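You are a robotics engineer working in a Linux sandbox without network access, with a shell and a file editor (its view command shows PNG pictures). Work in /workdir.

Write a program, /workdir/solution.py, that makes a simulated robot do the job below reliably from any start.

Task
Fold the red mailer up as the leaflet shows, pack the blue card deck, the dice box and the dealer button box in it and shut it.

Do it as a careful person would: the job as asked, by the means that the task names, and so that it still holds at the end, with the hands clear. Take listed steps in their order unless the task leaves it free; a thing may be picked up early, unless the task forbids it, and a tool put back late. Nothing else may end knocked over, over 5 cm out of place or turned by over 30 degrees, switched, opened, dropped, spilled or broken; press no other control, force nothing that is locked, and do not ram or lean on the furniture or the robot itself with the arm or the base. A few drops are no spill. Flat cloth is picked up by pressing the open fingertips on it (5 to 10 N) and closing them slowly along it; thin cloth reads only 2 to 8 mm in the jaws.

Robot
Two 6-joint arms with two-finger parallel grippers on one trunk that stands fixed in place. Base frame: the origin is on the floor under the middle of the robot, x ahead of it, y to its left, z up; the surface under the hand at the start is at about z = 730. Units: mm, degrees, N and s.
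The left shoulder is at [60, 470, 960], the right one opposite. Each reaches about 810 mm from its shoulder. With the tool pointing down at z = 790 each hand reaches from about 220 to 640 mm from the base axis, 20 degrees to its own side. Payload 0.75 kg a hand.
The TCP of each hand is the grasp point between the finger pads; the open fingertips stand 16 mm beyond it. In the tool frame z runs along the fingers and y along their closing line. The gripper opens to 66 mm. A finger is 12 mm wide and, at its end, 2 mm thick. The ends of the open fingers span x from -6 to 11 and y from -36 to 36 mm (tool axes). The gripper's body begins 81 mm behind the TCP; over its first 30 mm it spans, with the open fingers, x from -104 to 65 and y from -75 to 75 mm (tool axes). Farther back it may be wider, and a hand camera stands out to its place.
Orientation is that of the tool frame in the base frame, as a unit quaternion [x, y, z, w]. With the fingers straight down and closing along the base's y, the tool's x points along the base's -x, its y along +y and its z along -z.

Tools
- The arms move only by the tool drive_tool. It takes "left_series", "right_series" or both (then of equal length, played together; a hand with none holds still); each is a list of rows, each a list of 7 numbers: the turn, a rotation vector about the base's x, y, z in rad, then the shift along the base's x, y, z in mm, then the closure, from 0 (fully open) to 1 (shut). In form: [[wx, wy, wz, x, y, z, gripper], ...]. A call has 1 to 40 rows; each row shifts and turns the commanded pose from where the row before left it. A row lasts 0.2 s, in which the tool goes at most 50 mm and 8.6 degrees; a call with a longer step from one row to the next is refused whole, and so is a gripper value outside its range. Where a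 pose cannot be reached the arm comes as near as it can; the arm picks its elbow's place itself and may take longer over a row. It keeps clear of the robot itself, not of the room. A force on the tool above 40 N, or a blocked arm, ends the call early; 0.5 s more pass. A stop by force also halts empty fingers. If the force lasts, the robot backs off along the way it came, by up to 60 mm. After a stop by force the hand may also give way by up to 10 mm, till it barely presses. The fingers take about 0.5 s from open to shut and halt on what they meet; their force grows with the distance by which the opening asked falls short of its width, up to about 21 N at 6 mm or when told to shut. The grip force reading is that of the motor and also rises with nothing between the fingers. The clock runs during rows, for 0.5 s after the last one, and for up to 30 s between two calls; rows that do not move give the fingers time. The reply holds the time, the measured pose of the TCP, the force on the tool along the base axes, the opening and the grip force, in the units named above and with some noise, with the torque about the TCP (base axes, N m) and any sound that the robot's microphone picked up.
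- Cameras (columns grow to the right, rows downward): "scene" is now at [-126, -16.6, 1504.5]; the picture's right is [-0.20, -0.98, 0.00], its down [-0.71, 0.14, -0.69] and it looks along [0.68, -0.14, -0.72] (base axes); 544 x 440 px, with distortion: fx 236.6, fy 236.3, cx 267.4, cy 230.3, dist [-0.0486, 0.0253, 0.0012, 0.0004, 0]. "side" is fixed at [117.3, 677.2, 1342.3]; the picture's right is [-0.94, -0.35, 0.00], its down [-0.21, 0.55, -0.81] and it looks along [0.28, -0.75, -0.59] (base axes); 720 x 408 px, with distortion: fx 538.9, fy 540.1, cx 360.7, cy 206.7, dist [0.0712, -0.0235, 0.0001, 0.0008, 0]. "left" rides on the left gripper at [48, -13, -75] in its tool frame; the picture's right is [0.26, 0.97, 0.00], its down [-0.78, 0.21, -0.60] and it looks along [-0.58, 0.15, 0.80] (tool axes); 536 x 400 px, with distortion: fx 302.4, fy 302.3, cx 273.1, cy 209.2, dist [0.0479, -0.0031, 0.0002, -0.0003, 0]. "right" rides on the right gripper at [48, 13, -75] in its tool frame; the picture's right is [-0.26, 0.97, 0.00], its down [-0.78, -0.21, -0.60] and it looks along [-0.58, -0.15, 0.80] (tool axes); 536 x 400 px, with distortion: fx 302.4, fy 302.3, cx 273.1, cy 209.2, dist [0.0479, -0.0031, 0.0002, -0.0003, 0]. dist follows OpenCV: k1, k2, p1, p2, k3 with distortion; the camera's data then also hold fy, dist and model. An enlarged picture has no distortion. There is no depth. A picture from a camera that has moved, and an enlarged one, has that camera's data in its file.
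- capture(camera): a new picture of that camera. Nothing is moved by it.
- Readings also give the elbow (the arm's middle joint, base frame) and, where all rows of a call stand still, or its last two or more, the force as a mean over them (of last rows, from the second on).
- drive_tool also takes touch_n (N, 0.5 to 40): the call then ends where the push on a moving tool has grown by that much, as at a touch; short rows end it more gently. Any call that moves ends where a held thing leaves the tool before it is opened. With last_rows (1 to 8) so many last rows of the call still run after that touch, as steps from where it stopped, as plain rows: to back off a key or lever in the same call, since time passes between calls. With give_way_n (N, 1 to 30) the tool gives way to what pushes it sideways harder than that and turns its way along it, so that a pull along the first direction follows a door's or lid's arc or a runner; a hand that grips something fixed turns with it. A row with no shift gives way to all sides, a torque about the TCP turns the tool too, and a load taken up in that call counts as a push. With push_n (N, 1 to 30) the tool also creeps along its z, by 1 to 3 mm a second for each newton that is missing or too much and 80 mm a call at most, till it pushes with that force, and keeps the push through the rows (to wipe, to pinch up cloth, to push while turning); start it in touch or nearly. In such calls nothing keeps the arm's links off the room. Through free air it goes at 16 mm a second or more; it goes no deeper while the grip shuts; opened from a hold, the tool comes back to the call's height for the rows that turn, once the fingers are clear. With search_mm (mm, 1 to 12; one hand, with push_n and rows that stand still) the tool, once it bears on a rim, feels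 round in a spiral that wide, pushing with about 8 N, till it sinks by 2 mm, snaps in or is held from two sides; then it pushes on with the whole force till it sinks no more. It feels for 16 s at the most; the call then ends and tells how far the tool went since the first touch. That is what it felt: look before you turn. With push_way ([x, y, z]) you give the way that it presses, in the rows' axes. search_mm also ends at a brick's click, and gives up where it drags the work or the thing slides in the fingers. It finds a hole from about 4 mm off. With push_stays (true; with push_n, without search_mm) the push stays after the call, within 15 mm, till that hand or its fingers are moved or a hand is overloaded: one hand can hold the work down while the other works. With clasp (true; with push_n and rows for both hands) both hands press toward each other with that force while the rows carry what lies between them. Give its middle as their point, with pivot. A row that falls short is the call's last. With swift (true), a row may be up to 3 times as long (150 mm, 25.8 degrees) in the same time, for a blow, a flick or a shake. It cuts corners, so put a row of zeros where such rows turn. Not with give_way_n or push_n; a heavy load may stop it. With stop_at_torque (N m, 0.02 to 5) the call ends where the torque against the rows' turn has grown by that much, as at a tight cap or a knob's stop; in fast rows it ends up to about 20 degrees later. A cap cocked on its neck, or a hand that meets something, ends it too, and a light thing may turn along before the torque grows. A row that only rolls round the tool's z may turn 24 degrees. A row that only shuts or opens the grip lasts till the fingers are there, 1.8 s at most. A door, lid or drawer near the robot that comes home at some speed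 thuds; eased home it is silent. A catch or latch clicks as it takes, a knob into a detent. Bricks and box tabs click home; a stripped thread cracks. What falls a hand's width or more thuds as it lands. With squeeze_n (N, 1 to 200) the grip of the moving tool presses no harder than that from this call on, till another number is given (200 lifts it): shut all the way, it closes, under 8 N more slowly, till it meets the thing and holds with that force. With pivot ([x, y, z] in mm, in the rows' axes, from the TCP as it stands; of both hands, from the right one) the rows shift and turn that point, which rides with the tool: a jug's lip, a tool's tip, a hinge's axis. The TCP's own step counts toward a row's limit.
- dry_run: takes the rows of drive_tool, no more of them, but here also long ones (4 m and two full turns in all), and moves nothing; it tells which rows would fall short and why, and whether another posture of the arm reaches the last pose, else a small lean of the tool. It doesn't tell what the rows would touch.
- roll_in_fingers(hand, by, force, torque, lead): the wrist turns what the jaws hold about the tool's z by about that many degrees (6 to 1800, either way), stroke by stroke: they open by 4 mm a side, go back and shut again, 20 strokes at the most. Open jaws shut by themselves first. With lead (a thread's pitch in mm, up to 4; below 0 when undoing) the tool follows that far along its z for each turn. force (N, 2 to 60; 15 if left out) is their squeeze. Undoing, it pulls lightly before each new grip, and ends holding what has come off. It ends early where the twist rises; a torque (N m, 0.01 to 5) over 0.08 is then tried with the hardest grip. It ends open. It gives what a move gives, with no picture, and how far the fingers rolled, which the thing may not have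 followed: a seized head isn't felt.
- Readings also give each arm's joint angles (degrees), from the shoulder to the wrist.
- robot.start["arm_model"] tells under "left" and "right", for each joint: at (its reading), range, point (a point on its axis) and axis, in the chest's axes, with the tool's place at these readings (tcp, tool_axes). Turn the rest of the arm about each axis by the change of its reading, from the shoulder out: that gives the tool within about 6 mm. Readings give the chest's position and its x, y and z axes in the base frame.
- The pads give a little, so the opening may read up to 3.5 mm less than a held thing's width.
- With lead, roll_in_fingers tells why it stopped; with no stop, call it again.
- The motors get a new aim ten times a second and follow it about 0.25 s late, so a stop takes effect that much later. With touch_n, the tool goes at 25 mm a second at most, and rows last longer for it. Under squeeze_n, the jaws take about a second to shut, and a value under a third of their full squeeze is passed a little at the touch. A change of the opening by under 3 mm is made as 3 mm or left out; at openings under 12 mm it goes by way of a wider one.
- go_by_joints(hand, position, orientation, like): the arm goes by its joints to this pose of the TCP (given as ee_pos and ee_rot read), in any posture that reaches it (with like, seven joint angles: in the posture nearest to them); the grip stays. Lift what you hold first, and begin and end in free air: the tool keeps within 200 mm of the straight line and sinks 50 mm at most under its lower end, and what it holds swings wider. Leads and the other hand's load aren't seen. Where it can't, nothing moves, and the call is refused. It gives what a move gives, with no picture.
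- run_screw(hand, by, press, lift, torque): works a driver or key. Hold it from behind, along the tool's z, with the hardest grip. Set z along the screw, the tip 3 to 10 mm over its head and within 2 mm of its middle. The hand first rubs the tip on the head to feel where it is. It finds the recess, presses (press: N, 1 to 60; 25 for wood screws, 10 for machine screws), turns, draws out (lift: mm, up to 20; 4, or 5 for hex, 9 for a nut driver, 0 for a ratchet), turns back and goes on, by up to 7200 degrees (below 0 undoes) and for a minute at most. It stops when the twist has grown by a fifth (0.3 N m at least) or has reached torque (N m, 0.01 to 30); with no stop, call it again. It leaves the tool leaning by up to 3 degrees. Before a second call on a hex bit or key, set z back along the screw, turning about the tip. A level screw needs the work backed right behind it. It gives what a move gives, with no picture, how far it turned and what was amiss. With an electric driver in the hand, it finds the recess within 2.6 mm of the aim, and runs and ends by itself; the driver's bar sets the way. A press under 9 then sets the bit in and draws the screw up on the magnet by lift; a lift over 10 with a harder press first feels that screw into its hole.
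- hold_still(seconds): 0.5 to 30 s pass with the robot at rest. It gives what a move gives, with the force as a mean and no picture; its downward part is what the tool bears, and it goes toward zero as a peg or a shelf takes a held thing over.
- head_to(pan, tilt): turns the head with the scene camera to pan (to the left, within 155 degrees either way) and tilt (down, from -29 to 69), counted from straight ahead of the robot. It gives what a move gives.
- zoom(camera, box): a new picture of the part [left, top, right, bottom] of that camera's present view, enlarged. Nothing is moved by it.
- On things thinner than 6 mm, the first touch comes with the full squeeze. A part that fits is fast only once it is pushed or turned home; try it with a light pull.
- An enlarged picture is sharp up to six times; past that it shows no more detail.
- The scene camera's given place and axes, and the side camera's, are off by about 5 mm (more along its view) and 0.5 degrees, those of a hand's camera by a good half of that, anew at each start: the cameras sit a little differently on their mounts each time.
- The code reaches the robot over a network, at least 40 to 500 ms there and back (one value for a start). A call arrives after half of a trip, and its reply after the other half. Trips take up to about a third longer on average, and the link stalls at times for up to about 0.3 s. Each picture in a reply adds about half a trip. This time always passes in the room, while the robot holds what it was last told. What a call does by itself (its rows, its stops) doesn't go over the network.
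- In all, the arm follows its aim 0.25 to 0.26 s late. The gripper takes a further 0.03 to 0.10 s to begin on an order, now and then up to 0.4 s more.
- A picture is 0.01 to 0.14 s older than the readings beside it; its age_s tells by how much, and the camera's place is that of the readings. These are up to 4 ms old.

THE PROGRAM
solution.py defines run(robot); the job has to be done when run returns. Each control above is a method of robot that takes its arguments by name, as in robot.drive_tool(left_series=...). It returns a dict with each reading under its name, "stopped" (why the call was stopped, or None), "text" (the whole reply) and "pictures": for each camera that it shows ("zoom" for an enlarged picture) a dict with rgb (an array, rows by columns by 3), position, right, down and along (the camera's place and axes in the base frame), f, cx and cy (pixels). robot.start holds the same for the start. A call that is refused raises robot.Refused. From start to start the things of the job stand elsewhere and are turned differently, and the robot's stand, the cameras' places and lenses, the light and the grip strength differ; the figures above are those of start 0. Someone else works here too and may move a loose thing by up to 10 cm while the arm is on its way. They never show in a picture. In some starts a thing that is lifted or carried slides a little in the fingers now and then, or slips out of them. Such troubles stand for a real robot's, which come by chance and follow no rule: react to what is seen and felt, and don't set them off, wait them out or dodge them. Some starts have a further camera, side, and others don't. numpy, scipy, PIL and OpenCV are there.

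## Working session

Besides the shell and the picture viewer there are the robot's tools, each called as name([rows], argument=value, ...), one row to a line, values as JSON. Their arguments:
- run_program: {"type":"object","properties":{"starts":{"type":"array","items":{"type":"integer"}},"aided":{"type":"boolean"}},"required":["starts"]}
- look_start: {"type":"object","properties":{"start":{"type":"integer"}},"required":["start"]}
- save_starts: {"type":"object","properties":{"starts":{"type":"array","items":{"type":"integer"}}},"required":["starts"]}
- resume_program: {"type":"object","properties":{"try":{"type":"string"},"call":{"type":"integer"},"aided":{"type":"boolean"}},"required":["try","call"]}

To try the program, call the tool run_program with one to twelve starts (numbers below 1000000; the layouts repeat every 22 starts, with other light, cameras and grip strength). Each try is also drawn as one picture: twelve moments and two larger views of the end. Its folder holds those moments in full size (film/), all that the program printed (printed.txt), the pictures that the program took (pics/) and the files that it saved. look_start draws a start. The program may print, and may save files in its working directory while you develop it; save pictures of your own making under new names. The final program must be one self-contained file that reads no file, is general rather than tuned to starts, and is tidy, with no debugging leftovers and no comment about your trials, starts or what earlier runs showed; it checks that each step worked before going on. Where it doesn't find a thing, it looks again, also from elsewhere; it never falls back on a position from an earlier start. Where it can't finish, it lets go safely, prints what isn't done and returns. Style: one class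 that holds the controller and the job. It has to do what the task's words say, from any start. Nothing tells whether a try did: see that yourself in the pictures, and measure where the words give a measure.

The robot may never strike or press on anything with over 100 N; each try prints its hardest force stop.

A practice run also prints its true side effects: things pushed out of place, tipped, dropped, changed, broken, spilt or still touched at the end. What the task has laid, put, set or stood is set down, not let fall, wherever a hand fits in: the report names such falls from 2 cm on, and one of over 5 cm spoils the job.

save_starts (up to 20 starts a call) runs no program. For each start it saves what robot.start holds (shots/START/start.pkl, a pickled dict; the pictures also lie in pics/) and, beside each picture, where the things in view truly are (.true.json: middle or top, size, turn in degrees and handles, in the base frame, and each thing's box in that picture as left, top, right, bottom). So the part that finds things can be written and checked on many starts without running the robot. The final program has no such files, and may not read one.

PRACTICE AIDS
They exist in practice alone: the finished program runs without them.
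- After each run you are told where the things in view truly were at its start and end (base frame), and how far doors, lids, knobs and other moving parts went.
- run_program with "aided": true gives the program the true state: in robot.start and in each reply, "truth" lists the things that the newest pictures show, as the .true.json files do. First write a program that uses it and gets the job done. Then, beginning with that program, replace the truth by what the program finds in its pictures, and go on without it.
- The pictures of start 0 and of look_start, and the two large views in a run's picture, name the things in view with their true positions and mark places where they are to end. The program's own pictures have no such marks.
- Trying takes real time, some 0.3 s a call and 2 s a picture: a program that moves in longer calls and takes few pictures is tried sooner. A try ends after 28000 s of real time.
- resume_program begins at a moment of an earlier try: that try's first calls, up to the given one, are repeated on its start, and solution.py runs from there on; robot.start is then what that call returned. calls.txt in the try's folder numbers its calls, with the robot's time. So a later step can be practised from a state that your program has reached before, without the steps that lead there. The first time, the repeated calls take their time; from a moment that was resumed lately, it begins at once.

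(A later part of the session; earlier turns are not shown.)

```bash
cd /workdir && ls
```

```text
ba.py
core.py
dev.py
e1.py
e10.py
e11.py
e12.py
e13.py
e14.py
e15.py
e16.py
e17.py
e18.py
e19.py
e2.py
e20.py
e3.py
e4.py
e5.py
e6.py
e7.py
e8.py
e9.py
kin.py
lib0.py
mk.py
mock.py
mont.py
pics
runs
shots
solution.py
start0
vis0.py
```

```bash
cd /workdir && cat core.py && cat dev.py && cat e20.py
```

```text
import pickle
import numpy as np
import cv2
from scipy.ndimage import map_coordinates
from scipy.optimize import least_squares
from scipy.spatial.transform import Rotation as Rot
np.set_printoptions(precision=1, suppress=True, linewidth=200)

SIDE = {'left': 1, 'right': -1}
UPPER, UPPER_BEND, FORE, HAND = np.hypot(300, 60), np.arctan2(60, 300), 300.0, 199.75
PLAY = np.radians([0.29, 0.63, 0.38, 0.12, 0.12, 0.27])
SAG = np.radians([0, 0.21, 0.15, 1.1, 0.3, 0])
GIVE = 1 / np.array([100.0, 265, 300, 100, 80, 20])
TABLE = 730.0


def unit(v):
    v = np.asarray(v, float)
    return v / np.linalg.norm(v)


def rot_z(a):
    c, s = np.cos(a), np.sin(a)
    return np.array([[c, -s, 0], [s, c, 0], [0, 0, 1]])


def rot_y(a):
    c, s = np.cos(a), np.sin(a)
    return np.array([[c, 0, s], [0, 1, 0], [-s, 0, c]])


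def rot_x(a):
    c, s = np.cos(a), np.sin(a)
    return np.array([[1, 0, 0], [0, c, -s], [0, s, c]])


def turn(vec):
    return cv2.Rodrigues(np.asarray(vec, float))[0]


def turn_of(R):
    return Rot.from_matrix(R).as_rotvec()


def frame(z, y):
    z = unit(z)
    y = unit(np.asarray(y, float) - z * np.dot(y, z))
    return np.column_stack([np.cross(y, z), y, z])


def chain(hand, q):
    s = -SIDE[hand]
    a = rot_z(s * q[0])
    f = a @ rot_y(q[1] + q[2])
    g = f @ rot_z(s * q[3])
    R = g @ rot_y(q[4]) @ rot_z(s * q[5])
    b = np.array([60.0, -470.0 * s, 960.0])
    e = b + (a @ rot_y(q[1] + UPPER_BEND))[:, 2] * UPPER
    w = e + f[:, 2] * FORE
    axes = np.array([[0, 0, s], a[:, 1], a[:, 1], s * f[:, 2], g[:, 1], s * R[:, 2]])
    return w + R[:, 2] * HAND, R, np.array([b, b, e, w, w, w]), axes


def forward(hand, q):
    return chain(hand, q)[:2]


def weight_torque(hand, q):
    p, R, at, axes = chain(hand, q)
    torque = np.zeros(6)
    for centre, mass, n in (((at[1] + at[2]) / 2, 0.9, 2), ((at[2] + at[3]) / 2, 0.7, 3), (p + R @ [-15, 0, -110], 0.7, 6)):
        arm = centre - at[:n]
        torque[:n] += (axes[:n, 0] * arm[:, 1] - axes[:n, 1] * arm[:, 0]) * mass * 9.81e-3
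    return torque


def inverse(hand, p, R, near=None):
    s = -SIDE[hand]
    w = p - R[:, 2] * HAND - [60.0, -470.0 * s, 960.0]
    heading, out = np.arctan2(w[1], w[0]), np.hypot(w[0], w[1])
    bend = np.arccos(np.clip((w @ w - UPPER ** 2 - FORE ** 2) / (2 * UPPER * FORE), -1, 1))
    lean = np.arctan2(out, w[2]) - np.arctan2(FORE * np.sin(bend), UPPER + FORE * np.cos(bend))
    M = (rot_z(heading) @ rot_y(lean + bend)).T @ R
    q = np.array([s * heading, lean - UPPER_BEND, bend + UPPER_BEND, s * np.arctan2(M[1, 2], M[0, 2]),
                  np.arccos(np.clip(M[2, 2], -1, 1)), s * np.arctan2(M[2, 1], -M[2, 0])])
    if near is None:
        return q
    other = q * [1, 1, 1, 1, -1, 1] - np.pi * np.sign(q) * [0, 0, 0, 1, 0, 1]
    return min((q, other), key=lambda x: np.abs(x - near).sum())


def blank_panels():
    """name: (parent, point on the crease, crease axis, outline), all in the flat blank's axes."""
    def both(half):
        return half + [(u, -v) for u, v in half[::-1]]
    panels = {
        'floor': (None, (0, 0), (0, 1), both([(-59, 98), (59, 98)])),
        'front': ('floor', (-59, 0), (0, 1), both([(-126, 95), (-59, 95)])),
        'back': ('floor', (59, 0), (0, -1), both([(59, 95), (127, 95)])),
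        'lid': ('back', (127, 0), (0, -1), both([(127, 87), (241.5, 87)])),
        'tuck': ('lid', (241.5, 0), (0, -1), both([(241.5, 82.5), (283, 82.5), (293, 80), (300.5, 72.5), (303, 62.5)]))}
    ear = [(61.5, 95), (62.5, 146), (67, 151), (109, 151), (123.5, 126), (124, 95)]
    for hand, s in SIDE.items():
        for name, parent, crease, outline in (
                ('front ear', 'front', 95, [(-u, v) for u, v in ear]),
                ('back ear', 'back', 95, ear),
                ('wing', 'lid', 87, [(128.5, 87), (131, 98), (137, 110), (146, 122.5), (161, 135.5), (177.5, 145), (212.5, 145), (234, 87)]),
                ('outer', 'floor', 98, [(-60, 98), (-60, 166), (60, 166), (60, 98)]),
                ('top', hand + ' outer', 166, [(-56, 166), (-56, 173), (56, 173), (56, 166)]),
                ('inner', hand + ' top', 173, [(-56, 173), (-53.3, 239.7), (53.3, 239.7), (56, 173)])):
            panels[hand + ' ' + name] = (parent, (0, s * crease), (s, 0), [(u, s * v) for u, v in outline])
    return panels


PANELS = blank_panels()


def fold(angles):
    """Each panel's turn and shift in the box's axes, for crease angles in degrees."""
    placed = {}
    for name, (parent, point, axis, _) in PANELS.items():
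        R0, p0 = placed[parent] if parent else (np.eye(3), np.array([0, 0, 1.5]))
        R = turn(np.radians(angles.get(name, 0)) * np.array([*axis, 0.0]))
        point = np.array([*point, 0.0])
        placed[name] = R0 @ R, p0 + R0 @ (point - R @ point)
    return placed


class Core:
    def __init__(self, robot):
        self.robot = robot
        self.now = robot.start
        self.log = []
        self.offset = {h: np.zeros(6) for h in SIDE}
        self.flex = {h: np.zeros(6) for h in SIDE}
        self.shift = {h: np.zeros(3) for h in SIDE}
        self.press = {h: np.zeros(3) for h in SIDE}
        self.way = {h: np.zeros(6) for h in SIDE}
        self.grip = {h: 1 - self.now[h + '_gripper_width'] / 66 for h in SIDE}
        self.command, self.aim, self.wish = {}, {}, {}
        for h in SIDE:
            self.resync(h)

    def joints(self, hand):
        return np.radians(np.delete(self.now[hand + '_joint angles'], 2))

    def true_joints(self, hand, q):
        return q + self.offset[hand] - self.flex[hand] * weight_torque(hand, q)

    def pose(self, hand):
        p, R = forward(hand, self.true_joints(hand, self.joints(hand)))
        return p + self.shift[hand], R

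    def resync(self, hand, sagging=True):
        q = self.joints(hand)
        self.command[hand] = forward(hand, q + sagging * SAG * weight_torque(hand, q))
        self.aim[hand], self.wish[hand] = self.pose(hand), q
        self.way[hand] = np.zeros(6)

    def steps(self, hand, path, speed, spin):
        p, R = self.aim[hand]
        g, f = self.grip[hand], self.press[hand]
        out = []
        for p1, R1, g1, f1 in path:
            g1 = g if g1 is None else g1
            f1 = np.array([0.0, 0.0, -f1]) if np.isscalar(f1) else np.asarray(f1, float)
            q, q1 = inverse(hand, p, R), inverse(hand, p1, R1)
            w = turn_of(R1 @ R.T)
            wide = np.degrees(np.linalg.norm(w)) > 35 or abs(q1[5] - q[5]) > np.pi
            swing = np.degrees(max(np.linalg.norm(w), wide * abs(q1[5] - q[5]) * 1.2))
            n = int(np.ceil(max(np.linalg.norm(p1 - p) / speed, swing / spin, np.linalg.norm(f1 - f) / 5, 1)))
            for k in np.arange(1, n + 1) / n:
                out.append((p + (p1 - p) * k, forward(hand, q + (q1 - q) * k)[1] if wide else turn(w * k) @ R, g1, f + (f1 - f) * k))
            p, R, g, f = p1, R1, g1, f1
        return out

    def rows(self, hand, steps):
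        rows = []
        for p, R, g, f in steps:
            q = inverse(hand, p - self.shift[hand], R)
            load = weight_torque(hand, q)
            _, _, at, axes = chain(hand, q)
            push = np.cross(axes, p + R[:, 2] * 16 - at) @ f / 1000
            q = q - self.offset[hand] + self.flex[hand] * load
            self.way[hand] = np.clip(self.way[hand] + (q - self.wish[hand]) / np.radians(0.1), -1, 1)
            cp, cR = forward(hand, q + SAG * load + PLAY * self.way[hand] + GIVE * push)
            self.press[hand] = f
            w, d = turn_of(cR @ self.command[hand][1].T), cp - self.command[hand][0]
            w, d = w / max(1, np.linalg.norm(w) / 0.149), d / max(1, np.linalg.norm(d) / 49.5)
            rows.append([float(x) for x in (*w, *d, np.clip(g, 0, 1))])
            self.command[hand] = self.command[hand][0] + d, turn(w) @ self.command[hand][1]
            self.wish[hand], self.aim[hand], self.grip[hand] = q, (p, R), g
        return rows

    def move(self, speed=25, spin=6, free=False, rest=0, left=None, right=None, **options):
        steps = {h: self.steps(h, path, speed, spin) for h, path in (('left', left), ('right', right)) if path}
        n = max(len(s) for s in steps.values()) + rest
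        for i in range(0, n, 40):
            series = {h + '_series': self.rows(h, (s + s[-1:] * n)[i:min(n, i + 40)]) for h, s in steps.items()}
            self.now = self.robot.drive_tool(**series, **options)
            self.log.append(('move', series, {h: (self.aim[h], self.command[h], self.press[h], self.way[h], self.wish[h], self.grip[h]) for h in SIDE}, {k: v for k, v in self.now.items() if k != 'pictures'}))
            extra = [l for l in self.now['text'].split('\n') if l.strip() and not l.startswith(('clock', 'left_', 'right_', 'chest', 'head pan', 'stops so far')) and 'joints allow' not in l]
            if extra:
                print('  !!', extra)
            if self.now['stopped'] or 'out of reach' in self.now['text']:
                for h in steps:
                    self.resync(h, 'now the measured' not in self.now['text'])
                return False
        if free:
            for h in steps:
                self.learn(h)
        return True

    def learn(self, hand):
        q = self.joints(hand)
        miss = q - self.wish[hand]
        qc = inverse(hand, *self.command[hand], q)
        self.command[hand] = forward(hand, qc + miss * np.abs(self.way[hand]))
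        self.wish[hand] = q

    def goto(self, tol=3.0, tries=2, **kw):
        ok = self.move(free=True, **kw)
        for _ in range(tries):
            off = {h: [(*self.aim[h], None, 0)] for h in SIDE if kw.get(h) and np.linalg.norm(self.pose(h)[0] - self.aim[h][0]) > tol}
            if not ok or not off:
                break
            ok = self.move(free=True, rest=1, **off)
        return ok

SHORT={'left back ear':'LBE','left front ear':'LFE','right back ear':'RBE','right front ear':'RFE','left outer wall':'LO','left wall top':'LT','left inner wall':'LI','right outer wall':'RO','right wall top':'RT','right inner wall':'RI','back wall':'B','front wall':'F','lid':'LID','tuck flap':'TK','left lid wing':'LW','right lid wing':'RW'}
class Dev(Core):
    def state(s,ignore=(),**k):
        if (type(s.robot).__name__=='Mock'): s.robot.set(s,{a.replace('_',' '):b for a,b in k.items()},ignore)
    def truth_box(s,c=None):
        if (type(s.robot).__name__=='Mock'):
            if c: s.c=np.array([*c,TABLE]); s.M=np.eye(3)
            return
        t=[t for t in s.now['truth'] if t['name']=='red mailer'][0]
        s.c=np.array([*t['centre'][:2],TABLE]); s.M=rot_z(np.radians(t['yaw']+90))
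    def cal0(s):
        s.offset={'left':np.radians([-0.52,-0.57,0.76,1.56,-0.71,0.23]),'right':np.radians([0.89,-0.01,0.54,-2.2,-1.59,-1.43])}
        s.flex={'left':np.radians([0,.04,-.11,-.29,-.26,.33]),'right':np.radians([0,-.03,-.08,-.08,-.19,0])}
        s.shift={'left':np.array([-1.3,2.35,-1.95]),'right':np.array([-2.9,0,-.5])}
        for h in SIDE: s.resync(h)
        if STATE and type(s.robot).__name__!='Mock':
            for h,e in pickle.loads(STATE).items():
                s.aim[h],s.command[h]=e[:2]
                if len(e)>2: s.press[h],s.way[h],s.wish[h],s.grip[h]=e[2:]
    def at(s,uvw,z,y,g=1,tip=(0,0,16),f=0):
        R=s.M@frame(z,y); return s.c+s.M@np.asarray(uvw,float)-R@np.asarray(tip,float),R,g,(f if np.isscalar(f) else s.M@np.asarray(f,float))
    def spot(s,panel,angles,pt):
        R,p=fold(angles)[panel]; return R@np.asarray(pt,float)+p
    def on(s,panel,angles,pt,z,y,g=1,tip=(0,0,16),f=0):
        R,p=fold(angles)[panel]; return s.at(R@np.asarray(pt,float)+p,R@np.asarray(z,float),R@np.asarray(y,float),g,tip,f)
    def st(s,tag='',h=None,tip=(0,0,16),r=None):
        if (type(s.robot).__name__=='Mock'): return s.robot.report(tag)
        r=r or s.now; T=r['truth']; m=[t for t in T if t['name']=='red mailer']
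        a={SHORT[t['name'][11:]]:round(t['now'],1) for t in T if t['name'][11:] in SHORT}
        o=f"{tag:10s} t={s.now['clock']:.0f} "
        if m: o+=f"box {m[0]['centre']} {m[0]['yaw']+90:.0f} tilt {m[0]['tilt']} "
        for k in ([h] if isinstance(h,str) else h or []):
            p,R=s.pose(k); o+=f"{k[0]}:{s.M.T@(p+R@np.array(tip,float)-s.c)} F{s.M.T@np.array(s.now[k+'_wrist_force'])} w{s.now[k+'_gripper_width']:.0f} "
        print(o,' '.join(f'{k}={v}' for k,v in sorted(a.items()) if v), '')
    def shot(s,cam='scene',uvw=(0,0,40),size=220):
        if (type(s.robot).__name__=='Mock'): return
        if cam in SIDE:
            r=s.robot.capture(camera=cam)
        else:
            if not hasattr(s,'cams'): s.cams={}
            if cam not in s.cams: s.cams[cam]=s.robot.capture(camera=cam)['pictures'][cam]
            p=s.cams[cam]; d=s.c+s.M@np.array(uvw,float)-p['position']; k=p['f']/(d@p['along'])
            x=p['cx']+k*d@p['right']; y=p['cy']+k*d@p['down']; w=k*size; hh=w*p['rgb'].shape[0]/p['rgb'].shape[1]
            r=s.robot.zoom(camera=cam,box=[float(x-w),float(y-hh),float(x+w),float(y+hh)])
        s.log.append(('pic',cam,list(r['pictures'].values())[0],r.get('truth'),{k:v for k,v in s.now.items() if k not in('pictures','truth')}))
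        if 'truth' in r: s.now=dict(s.now,truth=r['truth'])
        return r
    def save(s):
        if not (type(s.robot).__name__=='Mock'): pickle.dump(s.log,open('log.pkl','wb'))
def lean(tilt,az):
    t,a=np.radians([tilt,az]); return np.array([np.sin(t)*np.cos(a),np.sin(t)*np.sin(a),-np.cos(t)])
def level(tilt,az):
    a=np.radians(az); return lean(tilt,az),(-np.sin(a),np.cos(a),0)

def hold(s,h,uv,f=15,o=None,high=100):
    o=o or (lean(14,-80*SIDE[h]),(-SIDE[h],0,0)); A=lambda w,f=0:s.at((*uv,w),*o,g=1,f=f)
    s.goto(**{h:[A(high)]}); s.goto(**{h:[A(15)]})
    s.move(**{h:[A(4),A(3,f)]},speed=5); s.st('hold',h)
def edge_lift(s,h,panel,pt,out,steps,tilt=8,push=10,down=3,ysign=1,angles={},hinge=None,high=40,follow=0,gap=7,g=0,yaw=0,speed=2.5,mix=None):
    hinge=hinge or panel; out=np.array([*out,0.]); t=np.radians(tilt)
    z=-out*np.sin(t)-[0,0,np.cos(t)]; y=-out*ysign; tip=(0,-33*(1-g)*ysign if g<1 else 2*ysign,16); e=np.array([*pt,0.])
    z=turn(out*np.radians(yaw))@z
    A=lambda p,f=0,T=np.eye(3):s.at(p,T@z,T@y,g,tip,f); up=np.array([0,0,1.])
    s.goto(**{h:[A(e+out*gap+up*high)]}); s.goto(**{h:[A(e+out*gap+up*8)]},tol=1.2)
    gap-=1
    s.move(**{h:[A(e+out*gap+up*.5),A(e+out*gap+up*.5,down),A(e+up*.5,down),A(e-out+up*.5,-out*push-up*down)]},speed=2.5,rest=1); s.st('in',h,tip)
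    a0=0
    for a1 in steps:
        path=[]
        for a in np.linspace(a0,a1,4)[1:]:
            R,p=fold({**angles,**(mix(a) if mix else {hinge:a})})[panel]; T=turn(turn_of(R)*follow); path.append(A(R@(e-out-up)+p,-R@out*push,T))
        s.move(**{h:path},speed=speed); s.st(f'lift{a1}',h,tip); a0=a1
    q=R@(e+out*4)+p
    s.move(**{h:[A(q,0,T),A([*(e+out*7)[:2],q[2]],0,T)]},speed=6); s.st('rel',h,tip)
def drag(s,pts,c1,h1,f=10,speed=8,tilt=10):
    """pts: {hand:(u,v)}"""
    c0=s.c.copy(); h0=np.arctan2(s.M[1,0],s.M[0,0]); h1=np.radians(h1); c1=np.array([*c1,TABLE])
    def P(h,t,w,f=0):
        R=frame(lean(tilt,-90*SIDE[h]),(0,1,0)); p=c0+(c1-c0)*t**2+rot_z(h0+(h1-h0)*t)@[*pts[h],w]
        return p-R[:,2]*16,R,1,f
    s.goto(**{h:[P(h,0,100)] for h in pts}); s.goto(**{h:[P(h,0,15)] for h in pts})
    s.move(**{h:[P(h,0,4),P(h,0,3,f)] for h in pts},speed=5); s.st('press',list(pts))
    n=int(max(np.linalg.norm(P(h,1,0)[0]-P(h,0,0)[0]) for h in pts)*1.15/speed)+2
    s.move(**{h:[P(h,t,3,f) for t in np.arange(1,n+1)/n] for h in pts},speed=50); s.truth_box(); 
    if type(s.robot).__name__=='Mock': cc,MM=c1,rot_z(h1)
    s.st('dragged',list(pts))
    s.move(**{h:[P(h,1,4),P(h,1,60)] for h in pts},speed=15)
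    if type(s.robot).__name__=='Mock': s.c,s.M=cc,MM
def chain_angles(back,s,rest={}):
    """natural lid/tuck angles with a push at s mm beyond the lid hinge"""
    el=lambda a:min(a,.42*a+6.5); inv=lambda e,r:max(e+r,(e-6.5)/.42)
    a={'back':back,'lid':0,'tuck':0}
    for _ in range(4):
        F=el(back)*190/(s+68*np.cos(np.radians(a['lid']+(a['tuck'] if s>114.5 else 0)))) if s>0 else 0
        a['lid']=inv(max(F*s,0)/174,rest.get('lid',0)); a['tuck']=inv(max(F*(s-114.5),0)/165,rest.get('tuck',0))
    return a
def push_path(s,h,keys,side,v=0,ysign=1,g=0,flat=False):
    """keys: (panel,angles,u,tilt,fn,ft); side=+1 hand on +u side"""
    out=[]
    for panel,ang,u,tilt,fn,ft in keys:
        R,p=fold(ang)[panel]; z=lean(tilt,90+90*side)
        y=(0,ysign,0) if flat else -np.cross(z,[0,1,0])*side*ysign
        tip=(0,0,16) if flat else (0,-33*(1-g)*ysign,16)
        out.append(s.at(R@[u,v,-1.5]+p,z,y,g,tip,R@np.array([-side*ft,0,fn])))
    return out
def M(a,k=22): return k*min(a,12)
def sweep(s,h,segs,side,v,ysign=1,flat=False,holder=None,speed=6):
    """segs: list of (g,[keys]); holder=(hand,uv,o,f)"""
    bias=getattr(s,'bias',0)
    for g,keys in segs:
        path=push_path(s,h,keys,side,v,ysign,g,flat); ns=[s.M@fold(k[1])[k[0]][0][:,2] for k in keys]
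        mv={h:[(p+n*bias,R,g,f) for (p,R,g,f),n in zip(path,ns)]}
        if holder:
            H,uv,o,f=holder; fx=(s.M.T@path[-1][3])[0]*.7; mv[H]=[s.at((*uv,3),*o,g=1,f=(-fx,0,-f))]
        s.move(speed=speed,rest=1,**mv)
        tip=np.array((0,0,16) if flat else (0,-33*(1-g)*ysign,16)); p,R=s.pose(h); e=path[-1][0]+path[-1][1]@tip-p-R@tip
        bias=s.bias=float(np.clip(bias+.7*e@ns[-1],-15,25))
        s.st('%.0f b%.0f'%(max(keys[-1][1].values()),bias),h,tip)
        if holder and type(s.robot).__name__!='Mock':
            p,R=s.pose(H); print('      holder',s.M.T@(p+R[:,2]*16-s.c),s.M.T@np.array(s.now[H+'_wrist_force']))
def run(robot):
    s=Dev(robot); s.cal0(); s.truth_box((364,-8)); MOCK=type(robot).__name__=='Mock'
    if MOCK: s.M=rot_z(np.radians(85))
    h0=(lean(0,0),(0,-1,0)); ho=(lean(40,0),(0,-1,0)); uv=(-24,0); V=0
    s.state(front=87)
    s.move(left=[s.at((310,0,100),lean(0,0),(1,0,0),0)],right=[s.at((-24,0,130),*h0)])
    hold(s,'right',uv,24,o=h0,high=90); s.state()
    s.move(right=[s.at((*uv,3),*ho,f=24)],spin=4); s.st('lean','right'); s.truth_box()
    p,R=s.pose('right'); uv=tuple((s.M.T@(p+R[:,2]*16-s.c))[:2]) if not MOCK else uv
    edge_lift(s,'left','tuck',(303,0),(1,0),(20,40,50),tilt=5,push=12,down=8,follow=.6,ysign=-1)
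    T=lambda u,w,tilt,f=0:s.at((u,V,w),lean(tilt,180),(1,0,0),0,(0,33,16),f)
    s.move(left=[T(325,60,10),T(320,40,50)]); s.goto(left=[T(315,9,52)]); s.move(left=[T(283,7,52)],speed=6); s.st('under','left',(0,33,16))
    B=lambda a,tilt,f=1.3:('tuck',{'back':a,'lid':min(a,11),'tuck':18},275,tilt,f,0)
    sweep(s,'left',[(0,[B(2,55),B(6,58),B(12,60),B(25,60)]),(0,[B(40,60),B(55,60),B(70,60),B(85,60)])],1,V,ysign=-1,speed=15)
    Z=lambda a,l:('tuck',{'back':a,'lid':l,'tuck':16},275,60,0,0)
    s.move(left=push_path(s,'left',[Z(70,8),Z(55,4),Z(40,0),Z(28,0)],1,V,-1)+[s.at((300,0,110),lean(70,180),(1,0,0),0,(0,33,16))],speed=20); s.st('rest')
    s.move(left=[s.at((270,0,100),lean(78,180),(1,0,0),1),s.at((215,0,95),lean(80,180),(1,0,0),1)]); s.st('near','left')
    def C(a,d,tilt,ft=0):
        f=M(a)/(68+d)*(1+(a>130)); return ('lid' if d>0 else 'back',{'back':a},127+d,tilt,f,ft*f)
    H=('right',uv,ho,24); s.bias=0
    sweep(s,'left',[(1,[C(38,90,80),C(60,60,78),C(75,30,72)]),(1,[C(90,0,62),C(110,-8,52)]),(1,[C(128,-8,45)]),(1,[C(140,-8,40)]),(1,[C(150,-8,38)])],1,V,ysign=-1,holder=H,speed=8)
    s.shot('scene',uvw=(0,0,60),size=250)
    Z=lambda a,tilt:('back',{'back':a},119,tilt,0,0)
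    s.move(left=push_path(s,'left',[Z(130,45),Z(105,55),Z(80,68)],1,V,-1,1)+[s.at((150,0,80),lean(68,180),(1,0,0),1)],right=[s.at((*uv,3),*ho,f=24)],speed=10); s.st('back','left')
    h0=(lean(10,0),ho[1])
    s.move(right=[s.at((*uv,3),*h0,f=20),s.at((*uv,4),*h0),s.at((-35,0,100),*h0)],speed=10); s.st('out')
    s.shot('scene',uvw=(0,0,60),size=250); s.st('out')
    s.save()
```

resume_program(try="023_start0", call=57, aided=true)

```text
start 0: the program ran to its end; ended at 194 s after 34 calls; force stops 0; side effects: none; picture: runs/026_start0/film.png
truly, at the start (base frame, mm): red mailer middle [312.0, -46.0, 731.0], turned -83.0 degrees; blue card deck middle [551.0, 270.0, 739.0], turned -101.0 degrees; red mailer inside top [316.0, -45.0, 733.0], turned -83.0 degrees; dice box middle [527.0, -207.0, 739.0], turned 27.0 degrees; dealer button box middle [532.0, -305.0, 738.0], turned 78.0 degrees; red mailer left back ear middle [388.0, 86.0, 731.0], turned to 0.0 degrees (shut 90.0, open 0.0); red mailer left outer wall middle [295.0, 86.0, 731.0], turned to -0.0 degrees (shut 90.0, open 0.0); red mailer left wall top middle [291.0, 123.0, 731.0], turned to 0.0 degrees (shut 90.0, open 0.0); red mailer left inner wall middle [286.0, 159.0, 731.0], turned to 0.0 degrees (shut 90.0, open 0.0); red mailer back wall middle [404.0, -34.0, 731.0], turned to -0.0 degrees (shut 90.0, open 0.0); red mailer left front ear middle [206.0, 63.0, 731.0], turned to -0.0 degrees (shut 90.0, open 0.0); red mailer left lid wing middle [481.0, 89.0, 731.0], turned to 0.0 degrees (shut 90.0, open 0.0); red mailer right inner wall middle [338.0, -251.0, 731.0], turned to 0.0 degrees (shut 90.0, open 0.0); red mailer right wall top middle [333.0, -214.0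, 731.0], turned to 0.0 degrees (shut 90.0, open 0.0); red mailer right back ear middle [418.0, -154.0, 731.0], turned to 0.0 degrees (shut 90.0, open 0.0); red mailer right outer wall middle [329.0, -177.0, 731.0], turned to -0.0 degrees (shut 90.0, open 0.0)
truly, at the end (base frame, mm): red mailer middle [362.0, -20.0, 732.0], turned -4.0 degrees; blue card deck middle [553.0, 286.0, 739.0], turned -120.0 degrees; red mailer inside top [363.0, -16.0, 733.0], turned -4.0 degrees; dice box middle [582.0, -182.0, 739.0], turned -3.0 degrees; dealer button box middle [532.0, -305.0, 738.0], turned 78.0 degrees; red mailer lid middle [370.0, 87.0, 846.0], turned to -14.7 degrees (shut 90.0, open 0.0); red mailer front wall middle [357.0, -89.0, 764.0], turned to 72.0 degrees (shut 90.0, open 0.0); red mailer tuck flap middle [374.0, 128.0, 923.0], turned to 8.4 degrees (shut 90.0, open 0.0); red mailer back wall middle [367.0, 48.0, 764.0], turned to 74.0 degrees (shut 90.0, open 0.0); red mailer left lid wing middle [258.0, 95.0, 846.0], turned to 0.1 degrees (shut 90.0, open 0.0); red mailer right lid wing middle [482.0, 79.0, 846.0], turned to 0.1 degrees (shut 90.0, open 0.0); red mailer left front ear middle [237.0, -89.0, 761.0], turned to -19.5 degrees (shut 90.0, open 0.0); red mailer right front ear middle [476.0, -107.0, 761.0], turned to -19.5 degrees (shut 90.0, open 0.0); red mailer left back ear middle [247.0, 61.0, 762.0], turned to -9.9 degrees (shut 90.0, open 0.0); red mailer right back ear middle [488.0, 43.0, 762.0], turned to -9.9 degrees (shut 90.0, open 0.0); red mailer left outer wall middle [230.0, -11.0, 732.0], turned to 0.0 degrees (shut 90.0, open 0.0)
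truly, parts that move: red mailer left back ear turns from 90 (shut) to 0 (open) degrees: 0 at the start, -26.2 to 0.1 on the way, -9.9 at the end; red mailer left outer wall turns from 90 (shut) to 0 (open) degrees: -0 at the start, -0 to -0 on the way, 0 at the end; red mailer left wall top turns from 90 (shut) to 0 (open) degrees: 0 at the start, 0 to 0 on the way, 0 at the end; red mailer left inner wall turns from 90 (shut) to 0 (open) degrees: 0 at the start, 0 to 0 on the way, 0 at the end; red mailer back wall turns from 90 (shut) to 0 (open) degrees: -0 at the start, -0 to 146.2 on the way, 74 at the end; red mailer left front ear turns from 90 (shut) to 0 (open) degrees: -0 at the start, -36.5 to -0 on the way, -19.5 at the end; red mailer left lid wing turns from 90 (shut) to 0 (open) degrees: 0 at the start, 0 to 0.1 on the way, 0.1 at the end; red mailer right inner wall turns from 90 (shut) to 0 (open) degrees: 0 at the start, 0 to 0 on the way, 0 at the end
E=0.1 LFE=-10.0 LID=-0.3 LW=0.1 RBE=0.2 RFE=-10.0 RO=0.1 RW=0.1 TK=6.7 
under      t=157 box [362.0, -20.0, 731.0] 86 tilt 0 l:[284.1   1.    5.4] F[2.  4.4 2.8] w66  B=1.0 F=63.2 LBE=0.1 LFE=-10.0 LID=1.5 LW=0.1 RBE=0.2 RFE=-10.0 RO=0.1 RW=0.1 TK=9.4 
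25 b0      t=160 box [362.0, -20.0, 731.0] 86 tilt 0 l:[233.5   2.6 122.7] F[ 1.6  0.  -8.2] w66  B=25.8 F=63.2 LBE=0.1 LFE=-10.0 LID=12.2 LW=0.1 RBE=0.2 RFE=-10.0 RO=0.1 RW=0.1 TK=9.5 
85 b-1     t=164 box [362.0, -20.0, 731.0] 86 tilt 0 l:[ 39.6   4.6 212.4] F[ 8.   8.  -0.2] w66  B=87.3 F=63.2 LBE=0.1 LFE=-10.0 LID=10.4 LW=0.1 RBE=0.2 RFE=-10.0 RO=0.1 RW=0.1 TK=9.8 
rest       t=169 box [362.0, -20.0, 731.0] 86 tilt 0  B=36.6 F=63.3 LBE=0.1 LFE=-10.0 LID=0.7 LW=0.1 RBE=0.2 RFE=-10.0 TK=8.8 
near       t=171 box [362.0, -20.0, 731.0] 86 tilt 0 l:[212.6   2.9  92.1] F[1.  5.1 5.1] w0  B=36.6 F=63.3 LBE=0.1 LFE=-10.0 LID=0.7 LW=0.1 RBE=0.2 RFE=-10.0 RW=0.1 TK=8.8 
75 b-2     t=176 box [362.0, -20.0, 731.0] 86 tilt 0 l:[84.1  4.8 97.6] F[6.  4.7 3.4] w0  B=76.5 F=62.5 LBE=0.1 LFE=-9.9 LID=1.8 LW=0.1 RBE=0.2 RFE=-9.9 RW=0.1 TK=8.5 
      holder [-14.7  -1.3   4.1] [-3.8  3.4 20.9]
110 b-3    t=178 box [362.0, -20.0, 731.0] 86 tilt 0 l:[36.4  3.6 62.9] F[ 3.4  1.  -1.3] w0  B=111.3 F=62.5 LBE=0.1 LFE=-9.8 LID=1.4 LW=0.1 RBE=0.2 RFE=-9.8 RW=0.1 TK=8.4 
      holder [-14.7  -1.3   4.1] [-1.5  0.9 18.3]
128 b-2    t=180 box [362.0, -20.0, 731.0] 86 tilt 0 l:[21.6  3.3 54.6] F[8.4 4.4 7.2] w0  B=125.9 F=62.5 LBE=0.1 LFE=-9.8 LID=-1.9 LW=0.1 RBE=0.2 RFE=-9.8 RW=0.1 TK=8.4 
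      holder [-14.7  -1.3   4.1] [-2.1  1.5 19.1]
140 b0     t=181 box [362.0, -20.0, 731.0] 86 tilt 0 l:[12.1  3.3 46.3] F[11.8  6.4 12.3] w0  B=136.6 F=62.5 LBE=-3.3 LFE=-9.7 LID=-21.1 LW=0.1 RBE=-3.3 RFE=-9.8 RW=0.1 TK=8.4 
      holder [-15.2  -0.9   3.7] [-3.5 -0.9 19.9]
150 b3     t=183 box [362.0, -20.0, 731.0] 86 tilt 0 l:[ 4.7  3.6 39.2] F[14.9  7.6 15.8] w0  B=145.3 F=62.4 LBE=-21.8 LFE=-9.7 LID=-35.9 LW=0.1 RBE=-21.8 RFE=-9.7 RW=0.1 TK=8.4 
      holder [-15.6  -1.7   3.7] [-1.9  1.5 19.2]
back       t=188 box [362.0, -20.0, 731.0] 86 tilt 0 l:[149.    2.2  79.3] F[-3.6 -5.7 -6.9] w0  B=74.5 F=62.5 LBE=-9.9 LFE=-9.7 LID=-14.7 LW=0.1 RBE=-9.9 RFE=-9.7 RW=0.1 TK=8.4 
out        t=193 box [362.0, -20.0, 732.0] 86 tilt 0  B=74.0 F=72.0 LBE=-9.9 LFE=-19.5 LID=-14.7 LW=0.1 RBE=-9.9 RFE=-19.5 RW=0.1 TK=8.4 
out        t=193 box [362.0, -20.0, 732.0] 86 tilt 0  B=74.0 F=72.0 LBE=-9.9 LFE=-19.5 LID=-14.7 LW=0.1 RBE=-9.9 RFE=-19.5 RW=0.1 TK=8.4
```

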